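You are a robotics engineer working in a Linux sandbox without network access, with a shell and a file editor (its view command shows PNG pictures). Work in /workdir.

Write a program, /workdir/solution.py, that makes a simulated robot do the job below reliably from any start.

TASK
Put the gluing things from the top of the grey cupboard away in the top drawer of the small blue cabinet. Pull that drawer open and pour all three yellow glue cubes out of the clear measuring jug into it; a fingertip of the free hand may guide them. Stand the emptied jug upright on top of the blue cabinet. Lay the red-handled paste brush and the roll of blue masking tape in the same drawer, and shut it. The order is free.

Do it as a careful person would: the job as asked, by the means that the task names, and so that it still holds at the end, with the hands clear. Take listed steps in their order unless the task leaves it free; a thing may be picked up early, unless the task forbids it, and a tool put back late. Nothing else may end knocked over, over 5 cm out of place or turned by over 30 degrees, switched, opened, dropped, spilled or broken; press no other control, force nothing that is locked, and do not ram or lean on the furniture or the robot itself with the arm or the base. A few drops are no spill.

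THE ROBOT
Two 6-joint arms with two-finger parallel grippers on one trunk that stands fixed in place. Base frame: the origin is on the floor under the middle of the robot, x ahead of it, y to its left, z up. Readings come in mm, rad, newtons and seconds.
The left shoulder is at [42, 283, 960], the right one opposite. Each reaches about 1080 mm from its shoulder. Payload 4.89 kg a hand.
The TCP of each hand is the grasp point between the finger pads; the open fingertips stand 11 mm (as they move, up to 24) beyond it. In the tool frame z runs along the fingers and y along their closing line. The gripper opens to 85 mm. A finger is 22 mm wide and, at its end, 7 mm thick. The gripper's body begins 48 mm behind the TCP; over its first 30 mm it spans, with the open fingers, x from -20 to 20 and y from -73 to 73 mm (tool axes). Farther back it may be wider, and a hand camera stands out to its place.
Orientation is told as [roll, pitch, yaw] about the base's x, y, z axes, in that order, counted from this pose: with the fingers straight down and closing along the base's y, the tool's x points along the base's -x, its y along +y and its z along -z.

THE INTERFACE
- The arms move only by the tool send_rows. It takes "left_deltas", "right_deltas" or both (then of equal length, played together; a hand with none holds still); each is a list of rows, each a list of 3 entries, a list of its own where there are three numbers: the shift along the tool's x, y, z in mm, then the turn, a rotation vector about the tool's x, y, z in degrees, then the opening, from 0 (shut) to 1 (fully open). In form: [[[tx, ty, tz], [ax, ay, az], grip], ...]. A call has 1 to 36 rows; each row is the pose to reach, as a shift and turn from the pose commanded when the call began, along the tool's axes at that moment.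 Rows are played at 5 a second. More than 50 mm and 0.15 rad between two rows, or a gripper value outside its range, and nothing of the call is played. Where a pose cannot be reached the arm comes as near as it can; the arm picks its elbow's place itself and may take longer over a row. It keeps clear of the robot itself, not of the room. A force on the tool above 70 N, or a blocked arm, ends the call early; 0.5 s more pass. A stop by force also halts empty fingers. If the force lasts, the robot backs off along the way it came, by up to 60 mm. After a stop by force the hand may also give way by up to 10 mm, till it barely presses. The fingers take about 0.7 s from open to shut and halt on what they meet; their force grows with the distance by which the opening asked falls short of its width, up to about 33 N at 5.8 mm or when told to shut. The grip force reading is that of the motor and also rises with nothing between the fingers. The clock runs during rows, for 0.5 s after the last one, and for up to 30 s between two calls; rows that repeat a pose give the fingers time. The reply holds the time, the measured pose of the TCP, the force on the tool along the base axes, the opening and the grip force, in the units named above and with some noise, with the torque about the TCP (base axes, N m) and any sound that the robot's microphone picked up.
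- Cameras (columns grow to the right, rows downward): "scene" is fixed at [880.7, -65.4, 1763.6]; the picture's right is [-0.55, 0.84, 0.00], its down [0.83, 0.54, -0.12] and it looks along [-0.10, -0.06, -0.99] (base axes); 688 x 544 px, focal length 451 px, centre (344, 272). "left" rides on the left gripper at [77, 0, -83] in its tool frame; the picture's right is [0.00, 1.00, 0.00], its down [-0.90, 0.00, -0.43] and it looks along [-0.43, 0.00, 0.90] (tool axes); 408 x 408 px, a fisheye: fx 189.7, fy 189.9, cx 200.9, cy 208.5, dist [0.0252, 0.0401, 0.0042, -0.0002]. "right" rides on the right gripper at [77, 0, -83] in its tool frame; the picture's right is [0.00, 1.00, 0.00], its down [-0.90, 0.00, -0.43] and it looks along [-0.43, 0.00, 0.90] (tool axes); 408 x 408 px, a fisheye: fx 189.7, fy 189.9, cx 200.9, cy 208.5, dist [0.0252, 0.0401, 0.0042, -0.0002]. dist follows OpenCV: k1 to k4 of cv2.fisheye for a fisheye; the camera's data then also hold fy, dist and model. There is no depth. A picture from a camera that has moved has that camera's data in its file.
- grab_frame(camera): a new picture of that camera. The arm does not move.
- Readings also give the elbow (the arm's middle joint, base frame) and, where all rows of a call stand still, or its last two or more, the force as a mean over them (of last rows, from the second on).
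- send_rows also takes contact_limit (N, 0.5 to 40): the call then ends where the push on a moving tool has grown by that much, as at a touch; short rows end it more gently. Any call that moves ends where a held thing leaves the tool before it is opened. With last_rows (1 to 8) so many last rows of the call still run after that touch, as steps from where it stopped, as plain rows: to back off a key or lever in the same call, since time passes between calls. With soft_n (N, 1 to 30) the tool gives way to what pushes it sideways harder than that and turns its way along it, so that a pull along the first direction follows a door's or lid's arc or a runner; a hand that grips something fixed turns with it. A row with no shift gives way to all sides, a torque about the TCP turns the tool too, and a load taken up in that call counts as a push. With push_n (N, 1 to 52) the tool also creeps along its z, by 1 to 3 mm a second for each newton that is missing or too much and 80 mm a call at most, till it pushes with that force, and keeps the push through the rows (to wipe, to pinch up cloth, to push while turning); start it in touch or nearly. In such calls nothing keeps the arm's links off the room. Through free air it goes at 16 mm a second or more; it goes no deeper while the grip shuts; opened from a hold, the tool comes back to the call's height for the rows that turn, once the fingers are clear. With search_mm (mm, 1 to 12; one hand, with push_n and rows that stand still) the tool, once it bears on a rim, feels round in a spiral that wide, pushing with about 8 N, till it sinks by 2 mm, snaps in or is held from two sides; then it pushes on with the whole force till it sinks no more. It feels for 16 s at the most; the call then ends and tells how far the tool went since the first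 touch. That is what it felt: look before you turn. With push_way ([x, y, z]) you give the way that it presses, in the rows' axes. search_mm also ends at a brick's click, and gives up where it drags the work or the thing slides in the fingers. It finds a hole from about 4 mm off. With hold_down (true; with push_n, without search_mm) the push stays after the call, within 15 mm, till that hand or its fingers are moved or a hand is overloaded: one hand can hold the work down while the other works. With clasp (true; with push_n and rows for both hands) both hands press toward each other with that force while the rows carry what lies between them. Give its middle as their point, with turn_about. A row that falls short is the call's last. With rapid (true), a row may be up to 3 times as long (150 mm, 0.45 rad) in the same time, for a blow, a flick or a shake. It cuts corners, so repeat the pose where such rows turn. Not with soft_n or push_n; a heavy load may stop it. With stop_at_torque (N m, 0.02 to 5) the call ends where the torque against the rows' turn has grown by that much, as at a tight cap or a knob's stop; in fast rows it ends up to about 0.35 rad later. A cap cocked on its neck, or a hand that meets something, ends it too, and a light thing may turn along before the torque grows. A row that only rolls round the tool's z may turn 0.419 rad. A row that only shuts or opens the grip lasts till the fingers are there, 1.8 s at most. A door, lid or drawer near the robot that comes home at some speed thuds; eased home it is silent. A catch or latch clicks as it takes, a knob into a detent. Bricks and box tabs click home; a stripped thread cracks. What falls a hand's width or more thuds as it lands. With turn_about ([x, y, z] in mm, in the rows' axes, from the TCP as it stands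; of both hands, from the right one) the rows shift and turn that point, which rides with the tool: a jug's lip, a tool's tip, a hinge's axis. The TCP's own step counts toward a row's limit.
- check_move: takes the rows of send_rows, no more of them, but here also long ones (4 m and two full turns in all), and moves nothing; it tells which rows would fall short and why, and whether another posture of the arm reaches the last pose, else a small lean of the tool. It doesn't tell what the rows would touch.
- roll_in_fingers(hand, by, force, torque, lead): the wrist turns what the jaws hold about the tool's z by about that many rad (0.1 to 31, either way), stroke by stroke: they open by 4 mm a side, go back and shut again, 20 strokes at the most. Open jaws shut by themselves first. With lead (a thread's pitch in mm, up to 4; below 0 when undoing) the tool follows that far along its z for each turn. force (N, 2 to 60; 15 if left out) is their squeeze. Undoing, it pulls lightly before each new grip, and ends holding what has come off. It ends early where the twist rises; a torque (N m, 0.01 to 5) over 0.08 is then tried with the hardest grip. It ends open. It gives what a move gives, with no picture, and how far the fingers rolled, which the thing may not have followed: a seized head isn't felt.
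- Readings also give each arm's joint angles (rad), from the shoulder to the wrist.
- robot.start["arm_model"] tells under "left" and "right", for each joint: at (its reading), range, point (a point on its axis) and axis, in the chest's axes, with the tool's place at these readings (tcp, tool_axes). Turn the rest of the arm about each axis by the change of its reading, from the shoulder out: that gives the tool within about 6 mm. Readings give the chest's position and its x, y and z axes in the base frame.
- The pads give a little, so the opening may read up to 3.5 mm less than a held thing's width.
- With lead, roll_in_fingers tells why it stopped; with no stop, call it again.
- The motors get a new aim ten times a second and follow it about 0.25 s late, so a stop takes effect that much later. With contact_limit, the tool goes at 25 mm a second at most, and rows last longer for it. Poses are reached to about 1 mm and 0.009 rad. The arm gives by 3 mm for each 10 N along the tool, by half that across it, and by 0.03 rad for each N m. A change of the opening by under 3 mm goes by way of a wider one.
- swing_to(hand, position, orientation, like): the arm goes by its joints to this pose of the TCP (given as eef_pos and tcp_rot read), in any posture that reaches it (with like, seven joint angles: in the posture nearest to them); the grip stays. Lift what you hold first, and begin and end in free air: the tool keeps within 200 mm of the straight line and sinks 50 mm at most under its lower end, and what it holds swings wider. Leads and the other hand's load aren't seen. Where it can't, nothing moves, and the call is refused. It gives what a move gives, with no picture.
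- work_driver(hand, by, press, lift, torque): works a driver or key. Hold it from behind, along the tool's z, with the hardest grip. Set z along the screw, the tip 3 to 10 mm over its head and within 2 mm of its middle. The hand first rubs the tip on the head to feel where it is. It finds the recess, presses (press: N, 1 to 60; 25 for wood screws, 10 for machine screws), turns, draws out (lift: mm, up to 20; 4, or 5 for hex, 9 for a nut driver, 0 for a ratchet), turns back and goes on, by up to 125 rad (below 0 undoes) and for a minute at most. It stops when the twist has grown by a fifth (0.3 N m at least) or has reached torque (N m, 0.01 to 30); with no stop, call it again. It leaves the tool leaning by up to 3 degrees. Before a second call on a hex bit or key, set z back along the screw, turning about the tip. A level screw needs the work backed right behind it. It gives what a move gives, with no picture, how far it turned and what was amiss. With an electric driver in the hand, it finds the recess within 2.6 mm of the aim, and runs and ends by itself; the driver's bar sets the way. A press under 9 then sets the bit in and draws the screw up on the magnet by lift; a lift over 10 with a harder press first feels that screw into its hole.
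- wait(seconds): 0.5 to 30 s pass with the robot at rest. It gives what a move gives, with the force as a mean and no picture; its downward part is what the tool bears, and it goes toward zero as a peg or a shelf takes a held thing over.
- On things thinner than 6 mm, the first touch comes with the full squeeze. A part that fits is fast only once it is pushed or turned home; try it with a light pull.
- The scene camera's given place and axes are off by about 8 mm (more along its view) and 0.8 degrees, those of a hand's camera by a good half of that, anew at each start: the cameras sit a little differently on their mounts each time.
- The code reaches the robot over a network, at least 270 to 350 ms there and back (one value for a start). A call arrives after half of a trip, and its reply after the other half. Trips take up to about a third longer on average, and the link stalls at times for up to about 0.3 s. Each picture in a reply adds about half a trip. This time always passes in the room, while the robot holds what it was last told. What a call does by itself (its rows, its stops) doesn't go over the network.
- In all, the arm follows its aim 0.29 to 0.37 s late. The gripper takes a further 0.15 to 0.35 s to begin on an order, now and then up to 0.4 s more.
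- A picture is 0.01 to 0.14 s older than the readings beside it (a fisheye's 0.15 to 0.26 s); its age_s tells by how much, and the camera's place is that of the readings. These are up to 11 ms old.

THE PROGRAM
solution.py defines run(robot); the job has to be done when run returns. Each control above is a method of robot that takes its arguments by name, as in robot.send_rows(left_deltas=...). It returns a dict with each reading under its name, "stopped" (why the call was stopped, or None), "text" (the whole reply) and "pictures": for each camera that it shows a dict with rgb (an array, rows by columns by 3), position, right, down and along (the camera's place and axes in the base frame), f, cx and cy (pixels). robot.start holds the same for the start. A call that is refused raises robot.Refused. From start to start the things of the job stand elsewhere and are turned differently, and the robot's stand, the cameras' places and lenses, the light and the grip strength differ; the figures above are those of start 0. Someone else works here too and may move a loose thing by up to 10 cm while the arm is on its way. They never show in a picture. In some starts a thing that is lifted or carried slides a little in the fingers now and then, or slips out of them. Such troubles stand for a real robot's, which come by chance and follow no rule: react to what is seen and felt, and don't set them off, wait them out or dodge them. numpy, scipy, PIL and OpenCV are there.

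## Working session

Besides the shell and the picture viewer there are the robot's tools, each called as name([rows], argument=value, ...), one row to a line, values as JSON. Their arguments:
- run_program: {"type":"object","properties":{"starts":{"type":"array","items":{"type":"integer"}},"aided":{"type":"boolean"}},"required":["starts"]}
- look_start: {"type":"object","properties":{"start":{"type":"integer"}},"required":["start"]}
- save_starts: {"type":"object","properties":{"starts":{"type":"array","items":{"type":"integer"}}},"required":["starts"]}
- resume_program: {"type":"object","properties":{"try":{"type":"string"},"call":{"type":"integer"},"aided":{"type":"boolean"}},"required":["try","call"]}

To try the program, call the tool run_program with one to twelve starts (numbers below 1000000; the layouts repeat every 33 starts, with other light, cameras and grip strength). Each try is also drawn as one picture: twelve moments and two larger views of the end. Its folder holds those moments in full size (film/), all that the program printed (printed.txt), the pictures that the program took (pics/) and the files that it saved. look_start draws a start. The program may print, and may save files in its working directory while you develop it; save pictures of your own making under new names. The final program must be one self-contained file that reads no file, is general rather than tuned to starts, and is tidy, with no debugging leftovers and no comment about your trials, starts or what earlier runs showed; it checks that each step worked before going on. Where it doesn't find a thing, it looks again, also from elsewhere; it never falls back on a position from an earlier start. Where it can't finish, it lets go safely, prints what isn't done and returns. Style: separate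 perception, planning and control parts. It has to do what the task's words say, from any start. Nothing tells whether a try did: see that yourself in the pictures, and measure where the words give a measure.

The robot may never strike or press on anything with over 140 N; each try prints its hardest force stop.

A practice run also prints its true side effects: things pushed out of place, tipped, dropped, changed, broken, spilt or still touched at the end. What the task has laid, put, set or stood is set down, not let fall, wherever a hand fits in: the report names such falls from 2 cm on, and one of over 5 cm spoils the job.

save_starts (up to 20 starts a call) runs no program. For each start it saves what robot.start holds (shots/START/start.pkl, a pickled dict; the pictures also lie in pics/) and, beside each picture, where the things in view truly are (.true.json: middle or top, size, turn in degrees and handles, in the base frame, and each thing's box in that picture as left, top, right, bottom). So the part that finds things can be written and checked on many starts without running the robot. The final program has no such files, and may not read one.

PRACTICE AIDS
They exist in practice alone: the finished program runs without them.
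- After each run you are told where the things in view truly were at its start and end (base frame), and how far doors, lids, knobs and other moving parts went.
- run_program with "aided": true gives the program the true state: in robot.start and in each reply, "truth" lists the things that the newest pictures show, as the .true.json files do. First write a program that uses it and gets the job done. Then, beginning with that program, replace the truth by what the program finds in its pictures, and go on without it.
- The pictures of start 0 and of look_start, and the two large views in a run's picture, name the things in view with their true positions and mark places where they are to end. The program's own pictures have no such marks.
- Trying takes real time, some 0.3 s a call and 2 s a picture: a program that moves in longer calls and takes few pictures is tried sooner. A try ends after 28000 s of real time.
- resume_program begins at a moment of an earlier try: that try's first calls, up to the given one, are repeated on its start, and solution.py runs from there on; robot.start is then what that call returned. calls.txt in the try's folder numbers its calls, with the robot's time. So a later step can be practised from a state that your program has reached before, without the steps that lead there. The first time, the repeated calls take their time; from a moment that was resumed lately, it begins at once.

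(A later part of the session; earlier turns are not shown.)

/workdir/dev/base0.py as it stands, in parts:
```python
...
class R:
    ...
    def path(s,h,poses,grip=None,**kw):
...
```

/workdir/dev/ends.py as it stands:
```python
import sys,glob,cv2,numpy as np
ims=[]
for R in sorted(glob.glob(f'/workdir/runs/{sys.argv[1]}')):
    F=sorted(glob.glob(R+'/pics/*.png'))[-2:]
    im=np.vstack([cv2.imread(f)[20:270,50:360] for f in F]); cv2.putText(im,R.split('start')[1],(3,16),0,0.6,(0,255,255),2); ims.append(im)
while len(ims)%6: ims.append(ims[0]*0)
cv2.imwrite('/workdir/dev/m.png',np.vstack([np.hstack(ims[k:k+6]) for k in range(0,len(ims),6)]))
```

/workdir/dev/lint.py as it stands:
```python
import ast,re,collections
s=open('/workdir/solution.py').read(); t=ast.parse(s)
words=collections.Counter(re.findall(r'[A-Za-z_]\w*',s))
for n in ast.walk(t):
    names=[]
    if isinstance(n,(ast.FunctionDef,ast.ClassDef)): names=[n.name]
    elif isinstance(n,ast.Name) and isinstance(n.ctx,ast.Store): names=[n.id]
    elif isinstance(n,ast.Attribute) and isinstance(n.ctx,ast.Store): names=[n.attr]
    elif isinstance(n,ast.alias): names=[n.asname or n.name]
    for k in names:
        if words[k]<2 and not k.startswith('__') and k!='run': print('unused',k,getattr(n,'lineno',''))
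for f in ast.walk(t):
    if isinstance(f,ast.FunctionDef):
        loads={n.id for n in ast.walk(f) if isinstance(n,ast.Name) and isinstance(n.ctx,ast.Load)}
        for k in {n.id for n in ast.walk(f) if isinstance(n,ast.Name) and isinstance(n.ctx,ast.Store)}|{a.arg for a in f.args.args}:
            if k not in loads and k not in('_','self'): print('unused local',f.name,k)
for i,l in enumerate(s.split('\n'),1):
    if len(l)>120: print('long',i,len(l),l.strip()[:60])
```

View /workdir/dev/m.png

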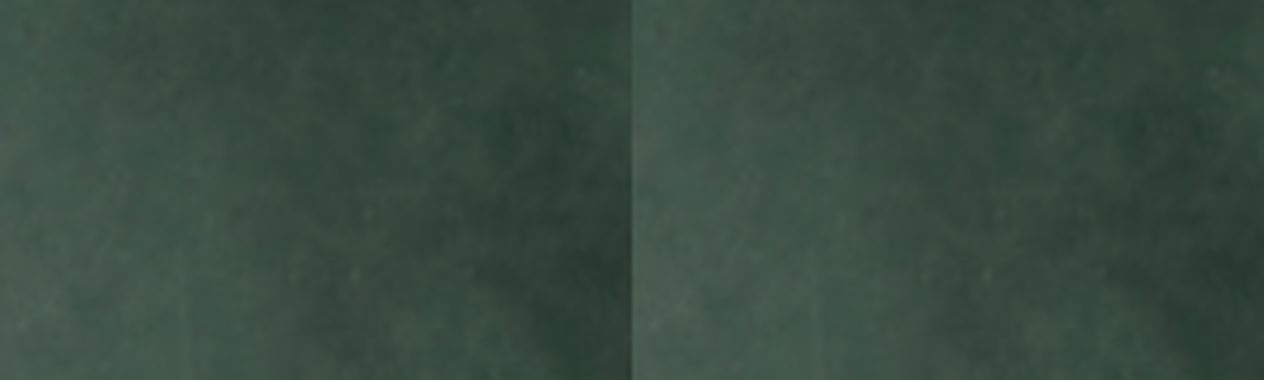

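run_program(starts=[3309,61207,148530,203981,275114,339062,418775,502349,587716,664403,730958,865121])

```text
start 3309: the program ran to its end; ended at 477 s after 127 calls; force stops 0; side effects: none; picture: runs/024_start3309/film.png
truly, at the start (base frame, mm): top drawer middle [765.0, -454.0, 537.0], slid to 0.0 (shut 0.0, open 315.0); measuring jug middle [542.0, -688.0, 872.0], turned -135.0 degrees; jelly glue cube middle [558.0, -655.0, 816.0], turned 45.0 degrees; jelly glue cube middle [530.0, -684.0, 816.0], turned 45.0 degrees; jelly glue cube middle [569.0, -695.0, 816.0], turned 45.0 degrees; drawer cabinet top top [824.0, -513.0, 620.0], turned -135.0 degrees; paste brush middle [428.0, -1033.0, 808.0], turned -28.0 degrees; masking tape middle [471.0, -873.0, 812.0], turned 63.0 degrees
truly, at the end (base frame, mm): top drawer middle [765.0, -454.0, 537.0], slid to -0.0 (shut 0.0, open 315.0); measuring jug middle [830.0, -498.0, 692.0], turned 63.0 degrees; jelly glue cube middle [773.0, -573.0, 531.0], turned 63.0 degrees; jelly glue cube middle [811.0, -588.0, 531.0], turned -29.0 degrees; jelly glue cube middle [736.0, -495.0, 531.0], turned 135.0 degrees; drawer cabinet top top [824.0, -513.0, 620.0], turned -135.0 degrees; masking tape middle [799.0, -443.0, 541.0], turned 66.0 degrees
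truly, parts that move: top drawer slides from 0 (shut) to 315 (open) mm: 0 at the start, 0 to 298.9 on the way, -0 at the end; second drawer slides from 0 (shut) to 315 (open) mm: 0 at the start, 0 to 0 on the way, 0 at the end; third drawer slides from 0 (shut) to 315 (open) mm: 0 at the start, 0 to 0 on the way, 0 at the end; fourth drawer slides from 0 (shut) to 315 (open) mm: 0 at the start, 0 to 0 on the way, 0 at the end; left low cupboard door turns from 0 (shut) to 108 (open) degrees: 0 at the start, 0 to 0 on the way, 0 at the end; fifth drawer slides from 0 (shut) to 315 (open) mm: 0 at the start, 0 to 0 on the way, 0 at the end
The job is done.

start 61207: the program ran to its end; ended at 412 s after 115 calls; force stops 0; side effects: none; picture: runs/024_start61207/film.png
truly, at the start (base frame, mm): top drawer middle [765.0, -454.0, 537.0], slid to 0.0 (shut 0.0, open 315.0); measuring jug middle [527.0, -760.0, 872.0], turned -135.0 degrees; jelly glue cube middle [543.0, -727.0, 816.0], turned 45.0 degrees; jelly glue cube middle [515.0, -755.0, 816.0], turned 45.0 degrees; jelly glue cube middle [554.0, -767.0, 816.0], turned 45.0 degrees; drawer cabinet top top [824.0, -513.0, 620.0], turned -135.0 degrees; paste brush middle [370.0, -825.0, 808.0], turned -29.0 degrees; masking tape middle [471.0, -1039.0, 812.0], turned -101.0 degrees
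truly, at the end (base frame, mm): top drawer middle [765.0, -454.0, 537.0], slid to -0.0 (shut 0.0, open 315.0); measuring jug middle [816.0, -523.0, 692.0], turned -128.0 degrees; jelly glue cube middle [761.0, -444.0, 527.0], turned -16.0 degrees; jelly glue cube middle [781.0, -371.0, 527.0], turned 79.0 degrees; jelly glue cube middle [815.0, -390.0, 531.0], turned 134.0 degrees; drawer cabinet top top [824.0, -513.0, 620.0], turned -135.0 degrees
truly, parts that move: top drawer slides from 0 (shut) to 315 (open) mm: 0 at the start, 0 to 301.7 on the way, -0 at the end; second drawer slides from 0 (shut) to 315 (open) mm: 0 at the start, 0 to 0 on the way, 0 at the end; third drawer slides from 0 (shut) to 315 (open) mm: 0 at the start, 0 to 0 on the way, 0 at the end; fourth drawer slides from 0 (shut) to 315 (open) mm: 0 at the start, 0 to 0 on the way, 0 at the end; left low cupboard door turns from 0 (shut) to 108 (open) degrees: 0 at the start, 0 to 0 on the way, 0 at the end; fifth drawer slides from 0 (shut) to 315 (open) mm: 0 at the start, 0 to 0 on the way, 0 at the end
Setback: the brush is no longer where it was.
The job is done.

start 148530: the program ran to its end; ended at 481 s after 122 calls; force stops 0; side effects: none; picture: runs/024_start148530/film.png
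truly, at the start (base frame, mm): top drawer middle [762.0, 370.0, 537.0], slid to 0.0 (shut 0.0, open 315.0); measuring jug middle [770.0, -70.0, 872.0], turned -90.0 degrees; jelly glue cube middle [758.0, -36.0, 816.0], turned 90.0 degrees; jelly glue cube middle [758.0, -76.0, 816.0], turned 90.0 degrees; jelly glue cube middle [794.0, -56.0, 816.0], turned 90.0 degrees; drawer cabinet top top [845.0, 370.0, 620.0], turned -90.0 degrees; paste brush middle [689.0, -330.0, 808.0], turned 80.0 degrees; masking tape middle [880.0, -383.0, 812.0], turned 15.0 degrees
truly, at the end (base frame, mm): top drawer middle [762.0, 370.0, 537.0], slid to -0.0 (shut 0.0, open 315.0); measuring jug middle [836.0, 378.0, 692.0], turned 171.0 degrees; drawer cabinet top top [845.0, 370.0, 620.0], turned -90.0 degrees
truly, parts that move: top drawer slides from 0 (shut) to 315 (open) mm: 0 at the start, 0 to 298.3 on the way, -0 at the end; second drawer slides from 0 (shut) to 315 (open) mm: 0 at the start, 0 to 0 on the way, 0 at the end; third drawer slides from 0 (shut) to 315 (open) mm: 0 at the start, 0 to 0 on the way, 0 at the end; fourth drawer slides from 0 (shut) to 315 (open) mm: 0 at the start, 0 to 0 on the way, 0 at the end; left low cupboard door turns from 0 (shut) to 108 (open) degrees: 0 at the start, 0 to 0 on the way, 0 at the end; fifth drawer slides from 0 (shut) to 315 (open) mm: 0 at the start, 0 to 0 on the way, 0 at the end; right low cupboard door turns from 0 (shut) to 108 (open) degrees: 0 at the start, 0 to 0 on the way, 0 at the end
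The job is done.

start 203981: the program ran to its end; ended at 446 s after 117 calls; force stops 0; side effects: none; picture: runs/024_start203981/film.png
truly, at the start (base frame, mm): top drawer middle [863.0, 220.0, 537.0], slid to 0.0 (shut 0.0, open 315.0); measuring jug middle [914.0, -164.0, 872.0], turned -90.0 degrees; jelly glue cube middle [902.0, -130.0, 816.0], turned 90.0 degrees; jelly glue cube middle [902.0, -170.0, 816.0], turned 90.0 degrees; jelly glue cube middle [938.0, -150.0, 816.0], turned 90.0 degrees; drawer cabinet top top [945.0, 220.0, 620.0], turned -90.0 degrees; paste brush middle [900.0, -478.0, 808.0], turned -130.0 degrees; masking tape middle [1090.0, -470.0, 812.0], turned 138.0 degrees
truly, at the end (base frame, mm): top drawer middle [863.0, 220.0, 537.0], slid to -0.0 (shut 0.0, open 315.0); measuring jug middle [899.0, 186.0, 692.0], turned -84.0 degrees; jelly glue cube middle [829.0, 234.0, 527.0], turned 11.0 degrees; jelly glue cube middle [782.0, 249.0, 531.0], turned 109.0 degrees; jelly glue cube middle [821.0, 301.0, 527.0], turned 97.0 degrees; drawer cabinet top top [945.0, 220.0, 620.0], turned -90.0 degrees; masking tape middle [980.0, 193.0, 528.0], turned 114.0 degrees
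truly, parts that move: top drawer slides from 0 (shut) to 315 (open) mm: 0 at the start, 0 to 300.6 on the way, -0 at the end; second drawer slides from 0 (shut) to 315 (open) mm: 0 at the start, 0 to 0 on the way, 0 at the end; third drawer slides from 0 (shut) to 315 (open) mm: 0 at the start, 0 to 0 on the way, 0 at the end; fourth drawer slides from 0 (shut) to 315 (open) mm: 0 at the start, 0 to 0 on the way, 0 at the end; left low cupboard door turns from 0 (shut) to 108 (open) degrees: 0 at the start, 0 to 0 on the way, 0 at the end; fifth drawer slides from 0 (shut) to 315 (open) mm: 0 at the start, 0 to 0 on the way, 0 at the end; right low cupboard door turns from 0 (shut) to 108 (open) degrees: 0 at the start, 0 to 0 on the way, 0 at the end
The job is done.

start 275114: the program ran to its end; ended at 485 s after 121 calls; force stops 0; side effects: none; picture: runs/024_start275114/film.png
truly, at the start (base frame, mm): top drawer middle [631.0, 306.0, 537.0], slid to 0.0 (shut 0.0, open 315.0); measuring jug middle [886.0, 62.0, 872.0], turned -45.0 degrees; jelly glue cube middle [853.0, 78.0, 816.0], turned 135.0 degrees; jelly glue cube middle [881.0, 49.0, 816.0], turned 135.0 degrees; jelly glue cube middle [892.0, 89.0, 816.0], turned 135.0 degrees; drawer cabinet top top [689.0, 364.0, 620.0], turned -45.0 degrees; paste brush middle [1029.0, -111.0, 808.0], turned -180.0 degrees; masking tape middle [995.0, 241.0, 812.0], turned 178.0 degrees
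truly, at the end (base frame, mm): top drawer middle [631.0, 306.0, 537.0], slid to -0.0 (shut 0.0, open 315.0); measuring jug middle [699.0, 351.0, 692.0], turned -51.0 degrees; drawer cabinet top top [689.0, 364.0, 620.0], turned -45.0 degrees
truly, parts that move: top drawer slides from 0 (shut) to 315 (open) mm: 0 at the start, 0 to 299.2 on the way, -0 at the end; second drawer slides from 0 (shut) to 315 (open) mm: 0 at the start, 0 to 0 on the way, 0 at the end; third drawer slides from 0 (shut) to 315 (open) mm: 0 at the start, 0 to 0 on the way, 0 at the end; left low cupboard door turns from 0 (shut) to 108 (open) degrees: 0 at the start, 0 to 0 on the way, 0 at the end; fourth drawer slides from 0 (shut) to 315 (open) mm: 0 at the start, 0 to 0 on the way, 0 at the end; fifth drawer slides from 0 (shut) to 315 (open) mm: 0 at the start, 0 to 0 on the way, 0 at the end
The job is done.

start 339062: the program ran to its end; ended at 487 s after 126 calls; force stops 0; side effects: none; picture: runs/024_start339062/film.png
truly, at the start (base frame, mm): top drawer middle [763.0, 220.0, 537.0], slid to 0.0 (shut 0.0, open 315.0); measuring jug middle [770.0, -112.0, 872.0], turned -90.0 degrees; jelly glue cube middle [758.0, -77.0, 816.0], turned 90.0 degrees; jelly glue cube middle [758.0, -117.0, 816.0], turned 90.0 degrees; jelly glue cube middle [794.0, -97.0, 816.0], turned 90.0 degrees; drawer cabinet top top [845.0, 220.0, 620.0], turned -90.0 degrees; paste brush middle [811.0, -449.0, 808.0], turned -36.0 degrees; masking tape middle [971.0, -262.0, 812.0], turned 127.0 degrees
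truly, at the end (base frame, mm): top drawer middle [763.0, 220.0, 537.0], slid to -0.0 (shut 0.0, open 315.0); measuring jug middle [846.0, 205.0, 692.0], turned -83.0 degrees; drawer cabinet top top [845.0, 220.0, 620.0], turned -90.0 degrees
truly, parts that move: top drawer slides from 0 (shut) to 315 (open) mm: 0 at the start, 0 to 298.4 on the way, -0 at the end; second drawer slides from 0 (shut) to 315 (open) mm: 0 at the start, 0 to 0 on the way, 0 at the end; third drawer slides from 0 (shut) to 315 (open) mm: 0 at the start, 0 to 0 on the way, 0 at the end; fourth drawer slides from 0 (shut) to 315 (open) mm: 0 at the start, 0 to 0 on the way, 0 at the end; left low cupboard door turns from 0 (shut) to 108 (open) degrees: 0 at the start, 0 to 0 on the way, 0 at the end; fifth drawer slides from 0 (shut) to 315 (open) mm: 0 at the start, 0 to 0 on the way, 0 at the end
The job is done.

start 418775: the program ran to its end; ended at 536 s after 144 calls; force stops 0; side effects: none; picture: runs/024_start418775/film.png
truly, at the start (base frame, mm): top drawer middle [713.0, 120.0, 537.0], slid to 0.0 (shut 0.0, open 315.0); measuring jug middle [720.0, -316.0, 872.0], turned -90.0 degrees; jelly glue cube middle [708.0, -282.0, 816.0], turned 90.0 degrees; jelly glue cube middle [708.0, -322.0, 816.0], turned 90.0 degrees; jelly glue cube middle [744.0, -302.0, 816.0], turned 90.0 degrees; drawer cabinet top top [795.0, 120.0, 620.0], turned -90.0 degrees; paste brush middle [677.0, -625.0, 808.0], turned 49.0 degrees; masking tape middle [882.0, -452.0, 812.0], turned -97.0 degrees
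truly, at the end (base frame, mm): top drawer middle [713.0, 120.0, 537.0], slid to -0.0 (shut 0.0, open 315.0); measuring jug middle [793.0, 126.0, 692.0], turned -97.0 degrees
truly, parts that move: top drawer slides from 0 (shut) to 315 (open) mm: 0 at the start, 0 to 308.2 on the way, -0 at the end; second drawer slides from 0 (shut) to 315 (open) mm: 0 at the start, 0 to 0 on the way, 0 at the end; third drawer slides from 0 (shut) to 315 (open) mm: 0 at the start, 0 to 0 on the way, 0 at the end; fourth drawer slides from 0 (shut) to 315 (open) mm: 0 at the start, 0 to 0 on the way, 0 at the end; left low cupboard door turns from 0 (shut) to 108 (open) degrees: 0 at the start, 0 to 0 on the way, 0 at the end; fifth drawer slides from 0 (shut) to 315 (open) mm: 0 at the start, 0 to 0 on the way, 0 at the end; right low cupboard door turns from 0 (shut) to 108 (open) degrees: 0 at the start, 0 to 0 on the way, 0 at the end
Setback: the right arm did not get there: stopped in row 4 (right hand): the held thing left the tool; the commanded pose is now the measured one.
The job is done.

start 502349: the program ran to its end; ended at 442 s after 115 calls; force stops 0; side effects: none; picture: runs/024_start502349/film.png
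truly, at the start (base frame, mm): top drawer middle [813.0, 220.0, 537.0], slid to 0.0 (shut 0.0, open 315.0); measuring jug middle [772.0, -164.0, 872.0], turned -90.0 degrees; jelly glue cube middle [760.0, -130.0, 816.0], turned 90.0 degrees; jelly glue cube middle [760.0, -170.0, 816.0], turned 90.0 degrees; jelly glue cube middle [796.0, -150.0, 816.0], turned 90.0 degrees; drawer cabinet top top [895.0, 220.0, 620.0], turned -90.0 degrees; paste brush middle [860.0, -511.0, 808.0], turned 11.0 degrees; masking tape middle [910.0, -287.0, 812.0], turned -173.0 degrees
truly, at the end (base frame, mm): top drawer middle [813.0, 220.0, 537.0], slid to -0.0 (shut 0.0, open 315.0); measuring jug middle [869.0, 182.0, 692.0], turned -85.0 degrees; jelly glue cube middle [752.0, 260.0, 531.0], turned 11.0 degrees; jelly glue cube middle [735.0, 295.0, 531.0], turned 166.0 degrees; jelly glue cube middle [822.0, 302.0, 531.0], turned 167.0 degrees; drawer cabinet top top [895.0, 220.0, 620.0], turned -90.0 degrees; masking tape middle [927.0, 249.0, 528.0], turned -174.0 degrees
truly, parts that move: top drawer slides from 0 (shut) to 315 (open) mm: 0 at the start, 0 to 302 on the way, -0 at the end; second drawer slides from 0 (shut) to 315 (open) mm: 0 at the start, 0 to 0 on the way, 0 at the end; third drawer slides from 0 (shut) to 315 (open) mm: 0 at the start, 0 to 0 on the way, 0 at the end; fourth drawer slides from 0 (shut) to 315 (open) mm: 0 at the start, 0 to 0 on the way, 0 at the end; left low cupboard door turns from 0 (shut) to 108 (open) degrees: 0 at the start, 0 to 0 on the way, 0 at the end; fifth drawer slides from 0 (shut) to 315 (open) mm: 0 at the start, 0 to 0 on the way, 0 at the end; right low cupboard door turns from 0 (shut) to 108 (open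) degrees: 0 at the start, 0 to 0 on the way, 0 at the end
The job is done.

start 587716: the program ran to its end; ended at 416 s after 115 calls; force stops 0; side effects: none; picture: runs/024_start587716/film.png
truly, at the start (base frame, mm): top drawer middle [763.0, -30.0, 537.0], slid to 0.0 (shut 0.0, open 315.0); measuring jug middle [821.0, -414.0, 872.0], turned -90.0 degrees; jelly glue cube middle [809.0, -380.0, 816.0], turned 90.0 degrees; jelly glue cube middle [809.0, -420.0, 816.0], turned 90.0 degrees; jelly glue cube middle [845.0, -400.0, 816.0], turned 90.0 degrees; drawer cabinet top top [845.0, -30.0, 620.0], turned -90.0 degrees; paste brush middle [790.0, -858.0, 808.0], turned -80.0 degrees; masking tape middle [972.0, -504.0, 812.0], turned -4.0 degrees
truly, at the end (base frame, mm): top drawer middle [763.0, -30.0, 537.0], slid to -0.0 (shut 0.0, open 315.0); measuring jug middle [839.0, -45.0, 692.0], turned -107.0 degrees; drawer cabinet top top [845.0, -30.0, 620.0], turned -90.0 degrees
truly, parts that move: top drawer slides from 0 (shut) to 315 (open) mm: 0 at the start, 0 to 301.6 on the way, -0 at the end; second drawer slides from 0 (shut) to 315 (open) mm: 0 at the start, 0 to 0 on the way, 0 at the end; third drawer slides from 0 (shut) to 315 (open) mm: 0 at the start, 0 to 0 on the way, 0 at the end; fourth drawer slides from 0 (shut) to 315 (open) mm: 0 at the start, 0 to 0 on the way, 0 at the end; left low cupboard door turns from 0 (shut) to 108 (open) degrees: 0 at the start, 0 to 0 on the way, 0 at the end; fifth drawer slides from 0 (shut) to 315 (open) mm: 0 at the start, 0 to 0 on the way, 0 at the end; right low cupboard door turns from 0 (shut) to 108 (open) degrees: 0 at the start, 0 to 0 on the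 way, 0 at the end
The job is done.

start 664403: the program ran to its end; ended at 492 s after 135 calls; force stops 0; side effects: none; picture: runs/024_start664403/film.png
truly, at the start (base frame, mm): top drawer middle [813.0, 120.0, 537.0], slid to 0.0 (shut 0.0, open 315.0); measuring jug middle [757.0, -264.0, 872.0], turned -90.0 degrees; jelly glue cube middle [745.0, -230.0, 816.0], turned 90.0 degrees; jelly glue cube middle [745.0, -270.0, 816.0], turned 90.0 degrees; jelly glue cube middle [781.0, -250.0, 816.0], turned 90.0 degrees; drawer cabinet top top [895.0, 120.0, 620.0], turned -90.0 degrees; paste brush middle [861.0, -612.0, 808.0], turned 0.0 degrees; masking tape middle [964.0, -481.0, 812.0], turned 127.0 degrees
truly, at the end (base frame, mm): top drawer middle [813.0, 120.0, 537.0], slid to -0.0 (shut 0.0, open 315.0); measuring jug middle [893.0, 126.0, 692.0], turned -96.0 degrees; drawer cabinet top top [895.0, 120.0, 620.0], turned -90.0 degrees
truly, parts that move: top drawer slides from 0 (shut) to 315 (open) mm: 0 at the start, 0 to 299.5 on the way, -0 at the end; second drawer slides from 0 (shut) to 315 (open) mm: 0 at the start, 0 to 0 on the way, 0 at the end; third drawer slides from 0 (shut) to 315 (open) mm: 0 at the start, 0 to 0 on the way, 0 at the end; fourth drawer slides from 0 (shut) to 315 (open) mm: 0 at the start, 0 to 0 on the way, 0 at the end; left low cupboard door turns from 0 (shut) to 108 (open) degrees: 0 at the start, 0 to 0 on the way, 0 at the end; fifth drawer slides from 0 (shut) to 315 (open) mm: 0 at the start, 0 to 0 on the way, 0 at the end; right low cupboard door turns from 0 (shut) to 108 (open) degrees: 0 at the start, 0 to 0 on the way, 0 at the end
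Setback: the tape is no longer where it was.
The job is done.

start 730958: the program ran to its end; ended at 441 s after 117 calls; force stops 0; side effects: none; picture: runs/024_start730958/film.png
truly, at the start (base frame, mm): top drawer middle [863.0, 220.0, 537.0], slid to 0.0 (shut 0.0, open 315.0); measuring jug middle [914.0, -164.0, 872.0], turned -90.0 degrees; jelly glue cube middle [902.0, -130.0, 816.0], turned 90.0 degrees; jelly glue cube middle [902.0, -170.0, 816.0], turned 90.0 degrees; jelly glue cube middle [938.0, -150.0, 816.0], turned 90.0 degrees; drawer cabinet top top [945.0, 220.0, 620.0], turned -90.0 degrees; paste brush middle [900.0, -478.0, 808.0], turned -130.0 degrees; masking tape middle [1090.0, -470.0, 812.0], turned 138.0 degrees
truly, at the end (base frame, mm): top drawer middle [863.0, 220.0, 537.0], slid to -0.0 (shut 0.0, open 315.0); measuring jug middle [898.0, 187.0, 692.0], turned -84.0 degrees; jelly glue cube middle [820.0, 249.0, 540.0], turned -93.0 degrees; jelly glue cube middle [788.0, 236.0, 527.0], turned -144.0 degrees; jelly glue cube middle [870.0, 276.0, 527.0], turned -27.0 degrees; drawer cabinet top top [945.0, 220.0, 620.0], turned -90.0 degrees
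truly, parts that move: top drawer slides from 0 (shut) to 315 (open) mm: 0 at the start, 0 to 297.7 on the way, -0 at the end; second drawer slides from 0 (shut) to 315 (open) mm: 0 at the start, 0 to 0 on the way, 0 at the end; third drawer slides from 0 (shut) to 315 (open) mm: 0 at the start, 0 to 0 on the way, 0 at the end; fourth drawer slides from 0 (shut) to 315 (open) mm: 0 at the start, 0 to 0 on the way, 0 at the end; left low cupboard door turns from 0 (shut) to 108 (open) degrees: 0 at the start, 0 to 0 on the way, 0 at the end; fifth drawer slides from 0 (shut) to 315 (open) mm: 0 at the start, 0 to 0 on the way, 0 at the end; right low cupboard door turns from 0 (shut) to 108 (open) degrees: 0 at the start, 0 to 0 on the way, 0 at the end
The job is done.

start 865121: the program ran to its end; ended at 483 s after 122 calls; force stops 0; side effects: none; picture: runs/024_start865121/film.png
truly, at the start (base frame, mm): top drawer middle [631.0, 306.0, 537.0], slid to 0.0 (shut 0.0, open 315.0); measuring jug middle [886.0, 62.0, 872.0], turned -45.0 degrees; jelly glue cube middle [853.0, 78.0, 816.0], turned 135.0 degrees; jelly glue cube middle [881.0, 49.0, 816.0], turned 135.0 degrees; jelly glue cube middle [892.0, 89.0, 816.0], turned 135.0 degrees; drawer cabinet top top [689.0, 364.0, 620.0], turned -45.0 degrees; paste brush middle [1029.0, -111.0, 808.0], turned -180.0 degrees; masking tape middle [995.0, 241.0, 812.0], turned 178.0 degrees
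truly, at the end (base frame, mm): top drawer middle [631.0, 306.0, 537.0], slid to -0.0 (shut 0.0, open 315.0); measuring jug middle [699.0, 353.0, 692.0], turned -51.0 degrees; drawer cabinet top top [689.0, 364.0, 620.0], turned -45.0 degrees
truly, parts that move: top drawer slides from 0 (shut) to 315 (open) mm: 0 at the start, 0 to 300.9 on the way, -0 at the end; second drawer slides from 0 (shut) to 315 (open) mm: 0 at the start, 0 to 0 on the way, 0 at the end; third drawer slides from 0 (shut) to 315 (open) mm: 0 at the start, 0 to 0 on the way, 0 at the end; left low cupboard door turns from 0 (shut) to 108 (open) degrees: 0 at the start, 0 to 0 on the way, -0 at the end; fourth drawer slides from 0 (shut) to 315 (open) mm: 0 at the start, 0 to 0 on the way, 0 at the end; fifth drawer slides from 0 (shut) to 315 (open) mm: 0 at the start, 0 to 0 on the way, 0 at the end
The job is done.
```

```bash
cd /workdir && python3 - <<'E'
from PIL import Image
import glob, numpy as np, cv2
a=np.array(Image.open(sorted(glob.glob('runs/020_start3309/film/*.png'))[-1]).convert('RGB'))
b=np.array(Image.open(sorted(glob.glob('runs/023_start3309/film/*.png'))[-1]).convert('RGB'))
box=(165,235,300,290)
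ca,cb=[x[box[1]:box[3],box[0]:box[2]] for x in (a,b)]
print('mean abs diff',np.abs(ca.astype(int)-cb).mean(),'max',np.abs(ca.astype(int)-cb).max())
print('shift px',cv2.phaseCorrelate(ca.mean(-1),cb.mean(-1)))
top=Image.fromarray(np.hstack([ca,cb])).resize((ca.shape[1]*10,ca.shape[0]*5),Image.LANCZOS)
im=Image.new('RGB',(1632,275+408*2)); im.paste(top,(0,0))
import os
from PIL import ImageDraw
fs=sorted(glob.glob('runs/024_start418775/pics/*.png'))
print([os.path.basename(f)[:-4] for f in fs])
for k,f in enumerate(fs[-15:-7]):
    i=Image.open(f).convert('RGB').resize((408,408)); ImageDraw.Draw(i).text((4,4),os.path.basename(f),fill=(255,255,0))
    im.paste(i,(408*(k%4),275+408*(k//4)))
im.save('dev/cmp.png')
E
python3 dev/ends.py '024*'; cmp solution.py dev/v3/solution.py && echo same
```

```text
mean abs diff 0.13957351290684625 max 8
shift px ((0.5056422255395034, 0.011024015414463406), 0.9982629551909241)
['000_left', '000_right', '000_scene', '001_scene', '002_left', '003_right', '007_left', '035_left', '048_right', '052_right', '060_right', '062_right', '065_right', '089_left', '092_left', '098_right', '102_right', '104_right', '106_right', '114_right', '118_right', '120_right', '122_right', '135_right', '138_right', '142_right', '144_right', '146_right', '158_right', '174_left']
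same
```

View /workdir/dev/cmp.png

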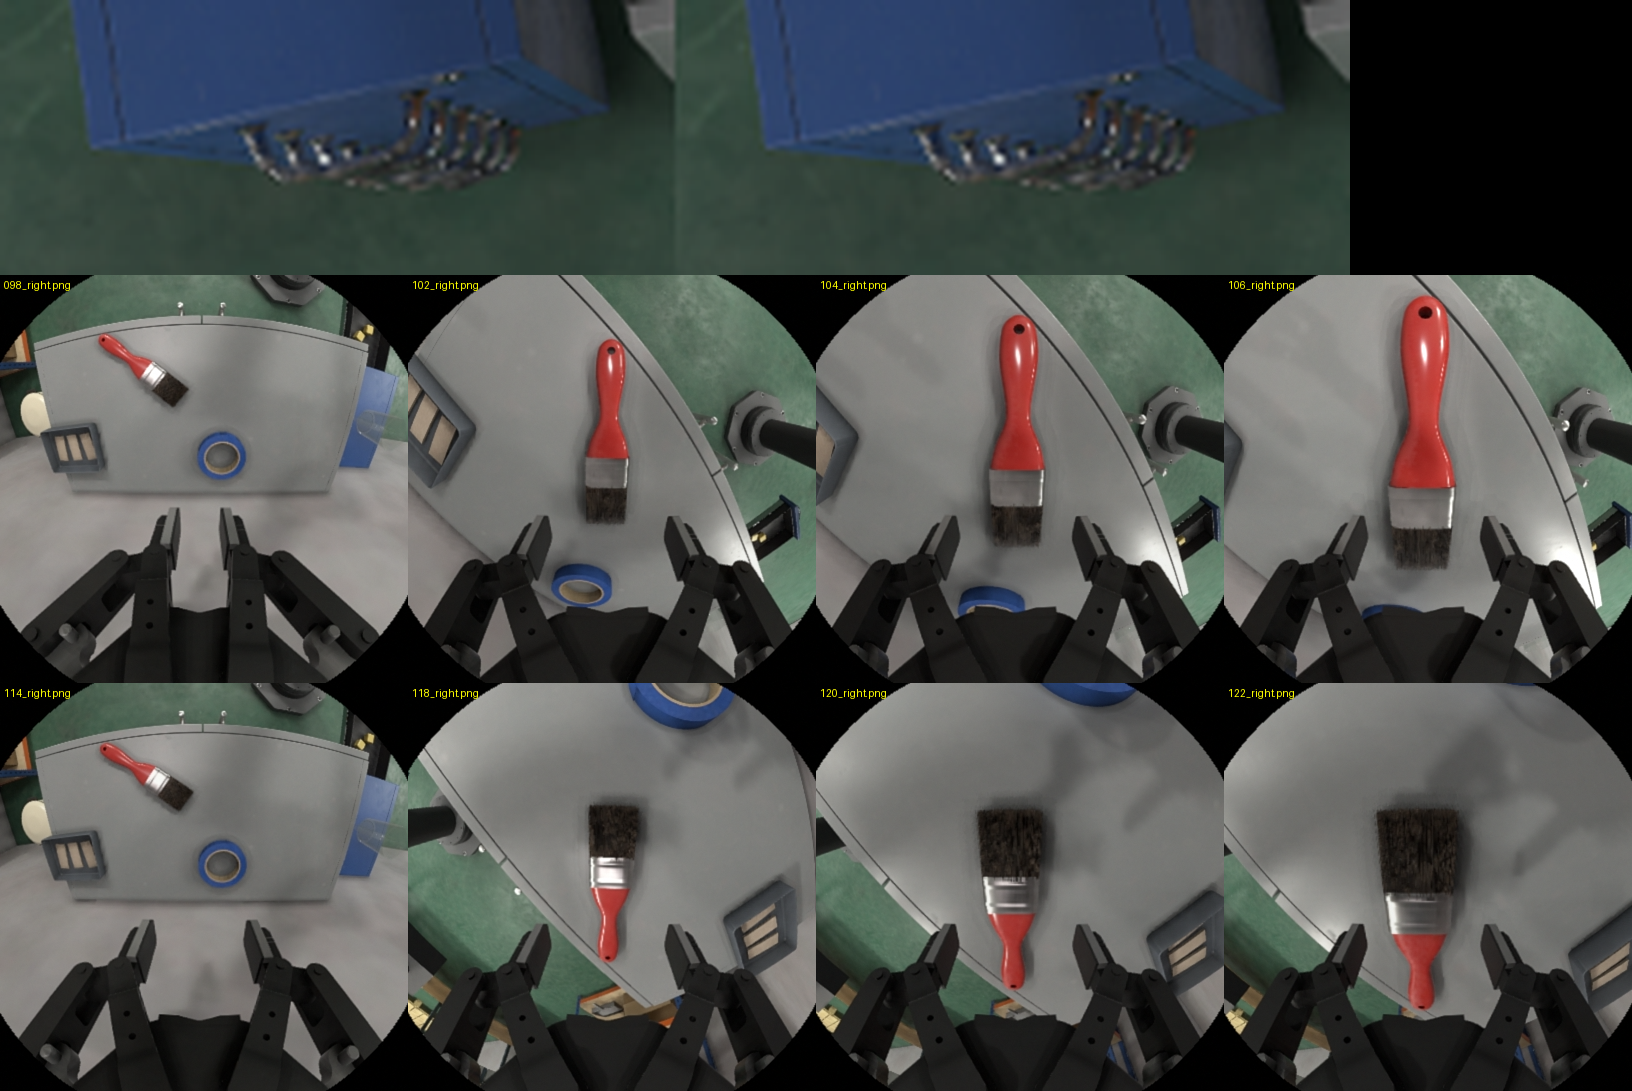

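View /workdir/dev/m.png

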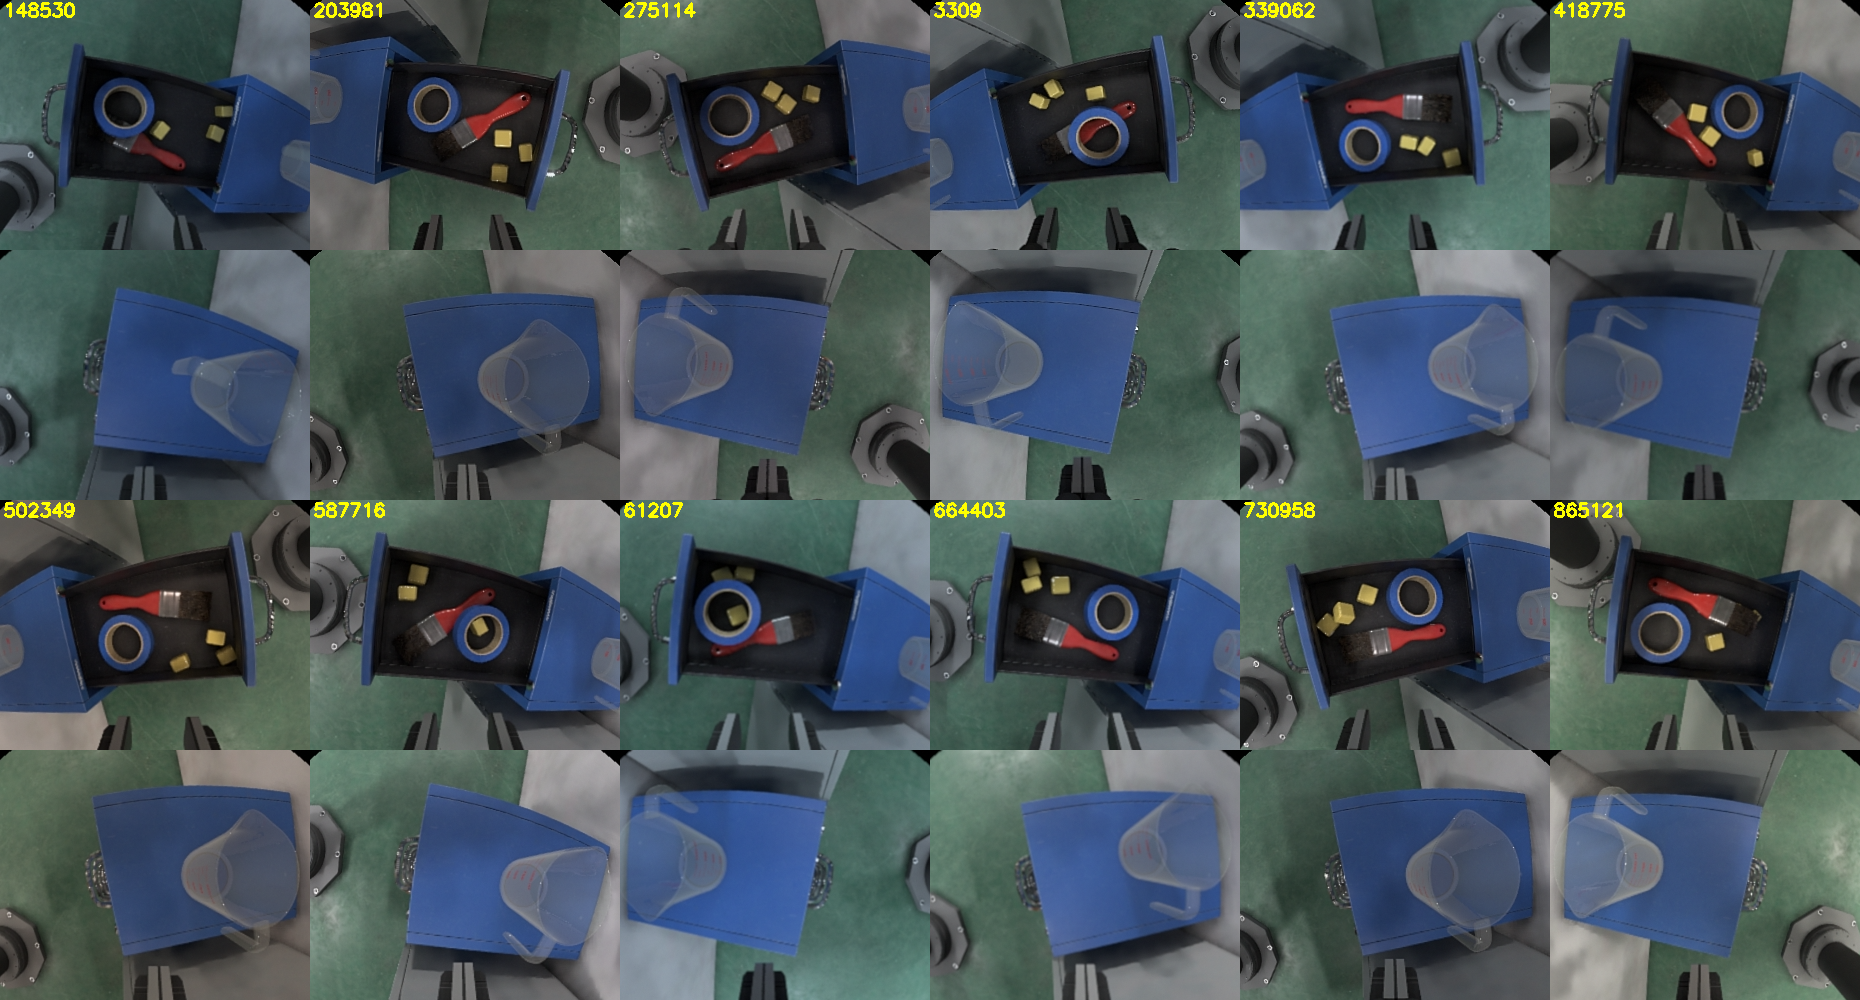

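```bash
cd /workdir && python3 - <<'E'
from PIL import Image, ImageDraw
import glob,os
fs=sorted(glob.glob('runs/024_start865121/pics/*.png'))
print([os.path.basename(f)[:-4] for f in fs])
fs=fs[-13:-1]
im=Image.new('RGB',(408*4,408*3))
for k,f in enumerate(fs):
    i=Image.open(f).convert('RGB').resize((408,408)); ImageDraw.Draw(i).text((4,4),os.path.basename(f),fill=(255,255,0))
    im.paste(i,(408*(k%4),408*(k//4)))
im.save('dev/m.png')
E
grep -h Setback runs/02[0124]_*/printed.txt | sed 's/row [0-9]*/row N/' | sort | uniq -c; python3 dev/lint.py; cmp solution.py runs/024_start865121/solution.py && echo same
```

```text
['000_left', '000_right', '000_scene', '001_scene', '002_left', '003_right', '010_left', '023_left', '032_right', '035_right', '043_right', '045_right', '048_right', '076_left', '078_left', '085_right', '090_right', '092_right', '095_right', '109_right', '113_right', '121_left', '123_left', '126_left', '138_left', '152_left']
      1 Setback: the brush is no longer where it was.
      5 Setback: the right arm did not get there: stopped in row N (right hand): the held thing left the tool; the commanded pose is now the measured one.
      1 Setback: the tape is no longer where it was.
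      1 Setback: the tape is not rightly in the fingers.
same
```

View /workdir/dev/m.png

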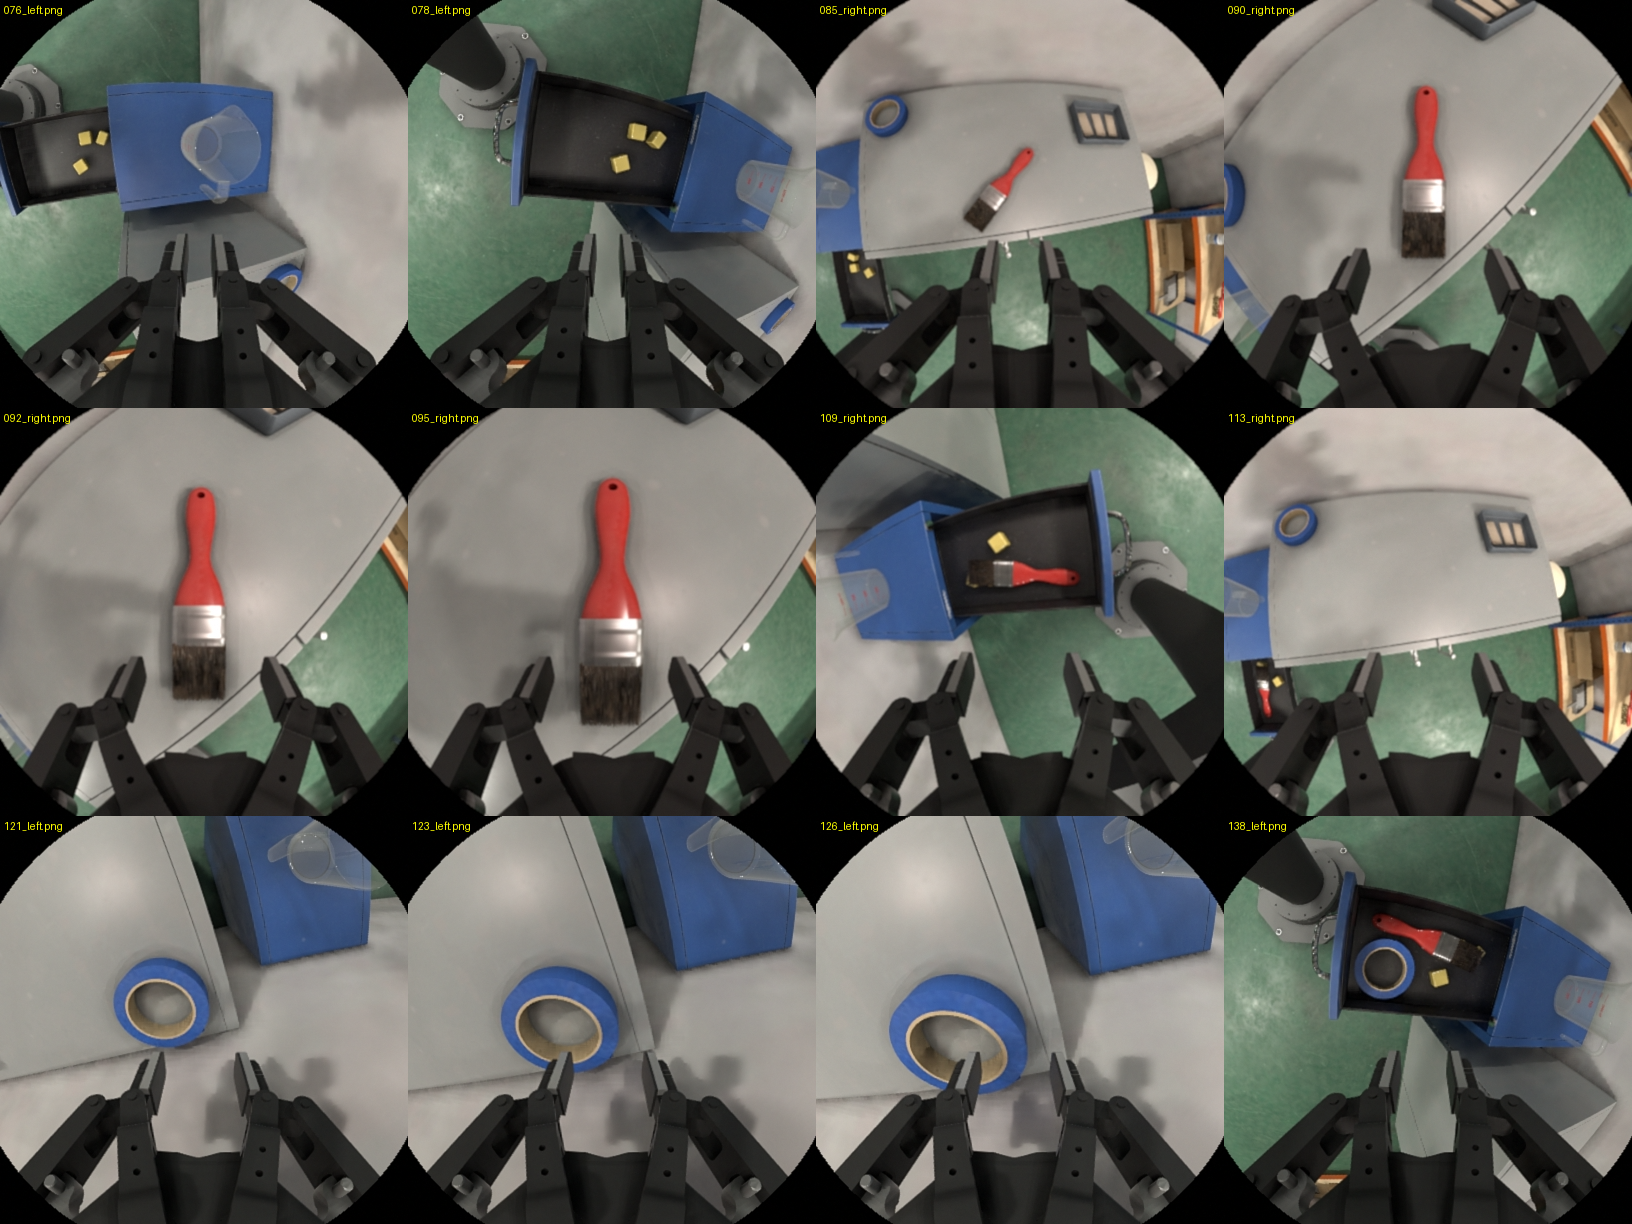

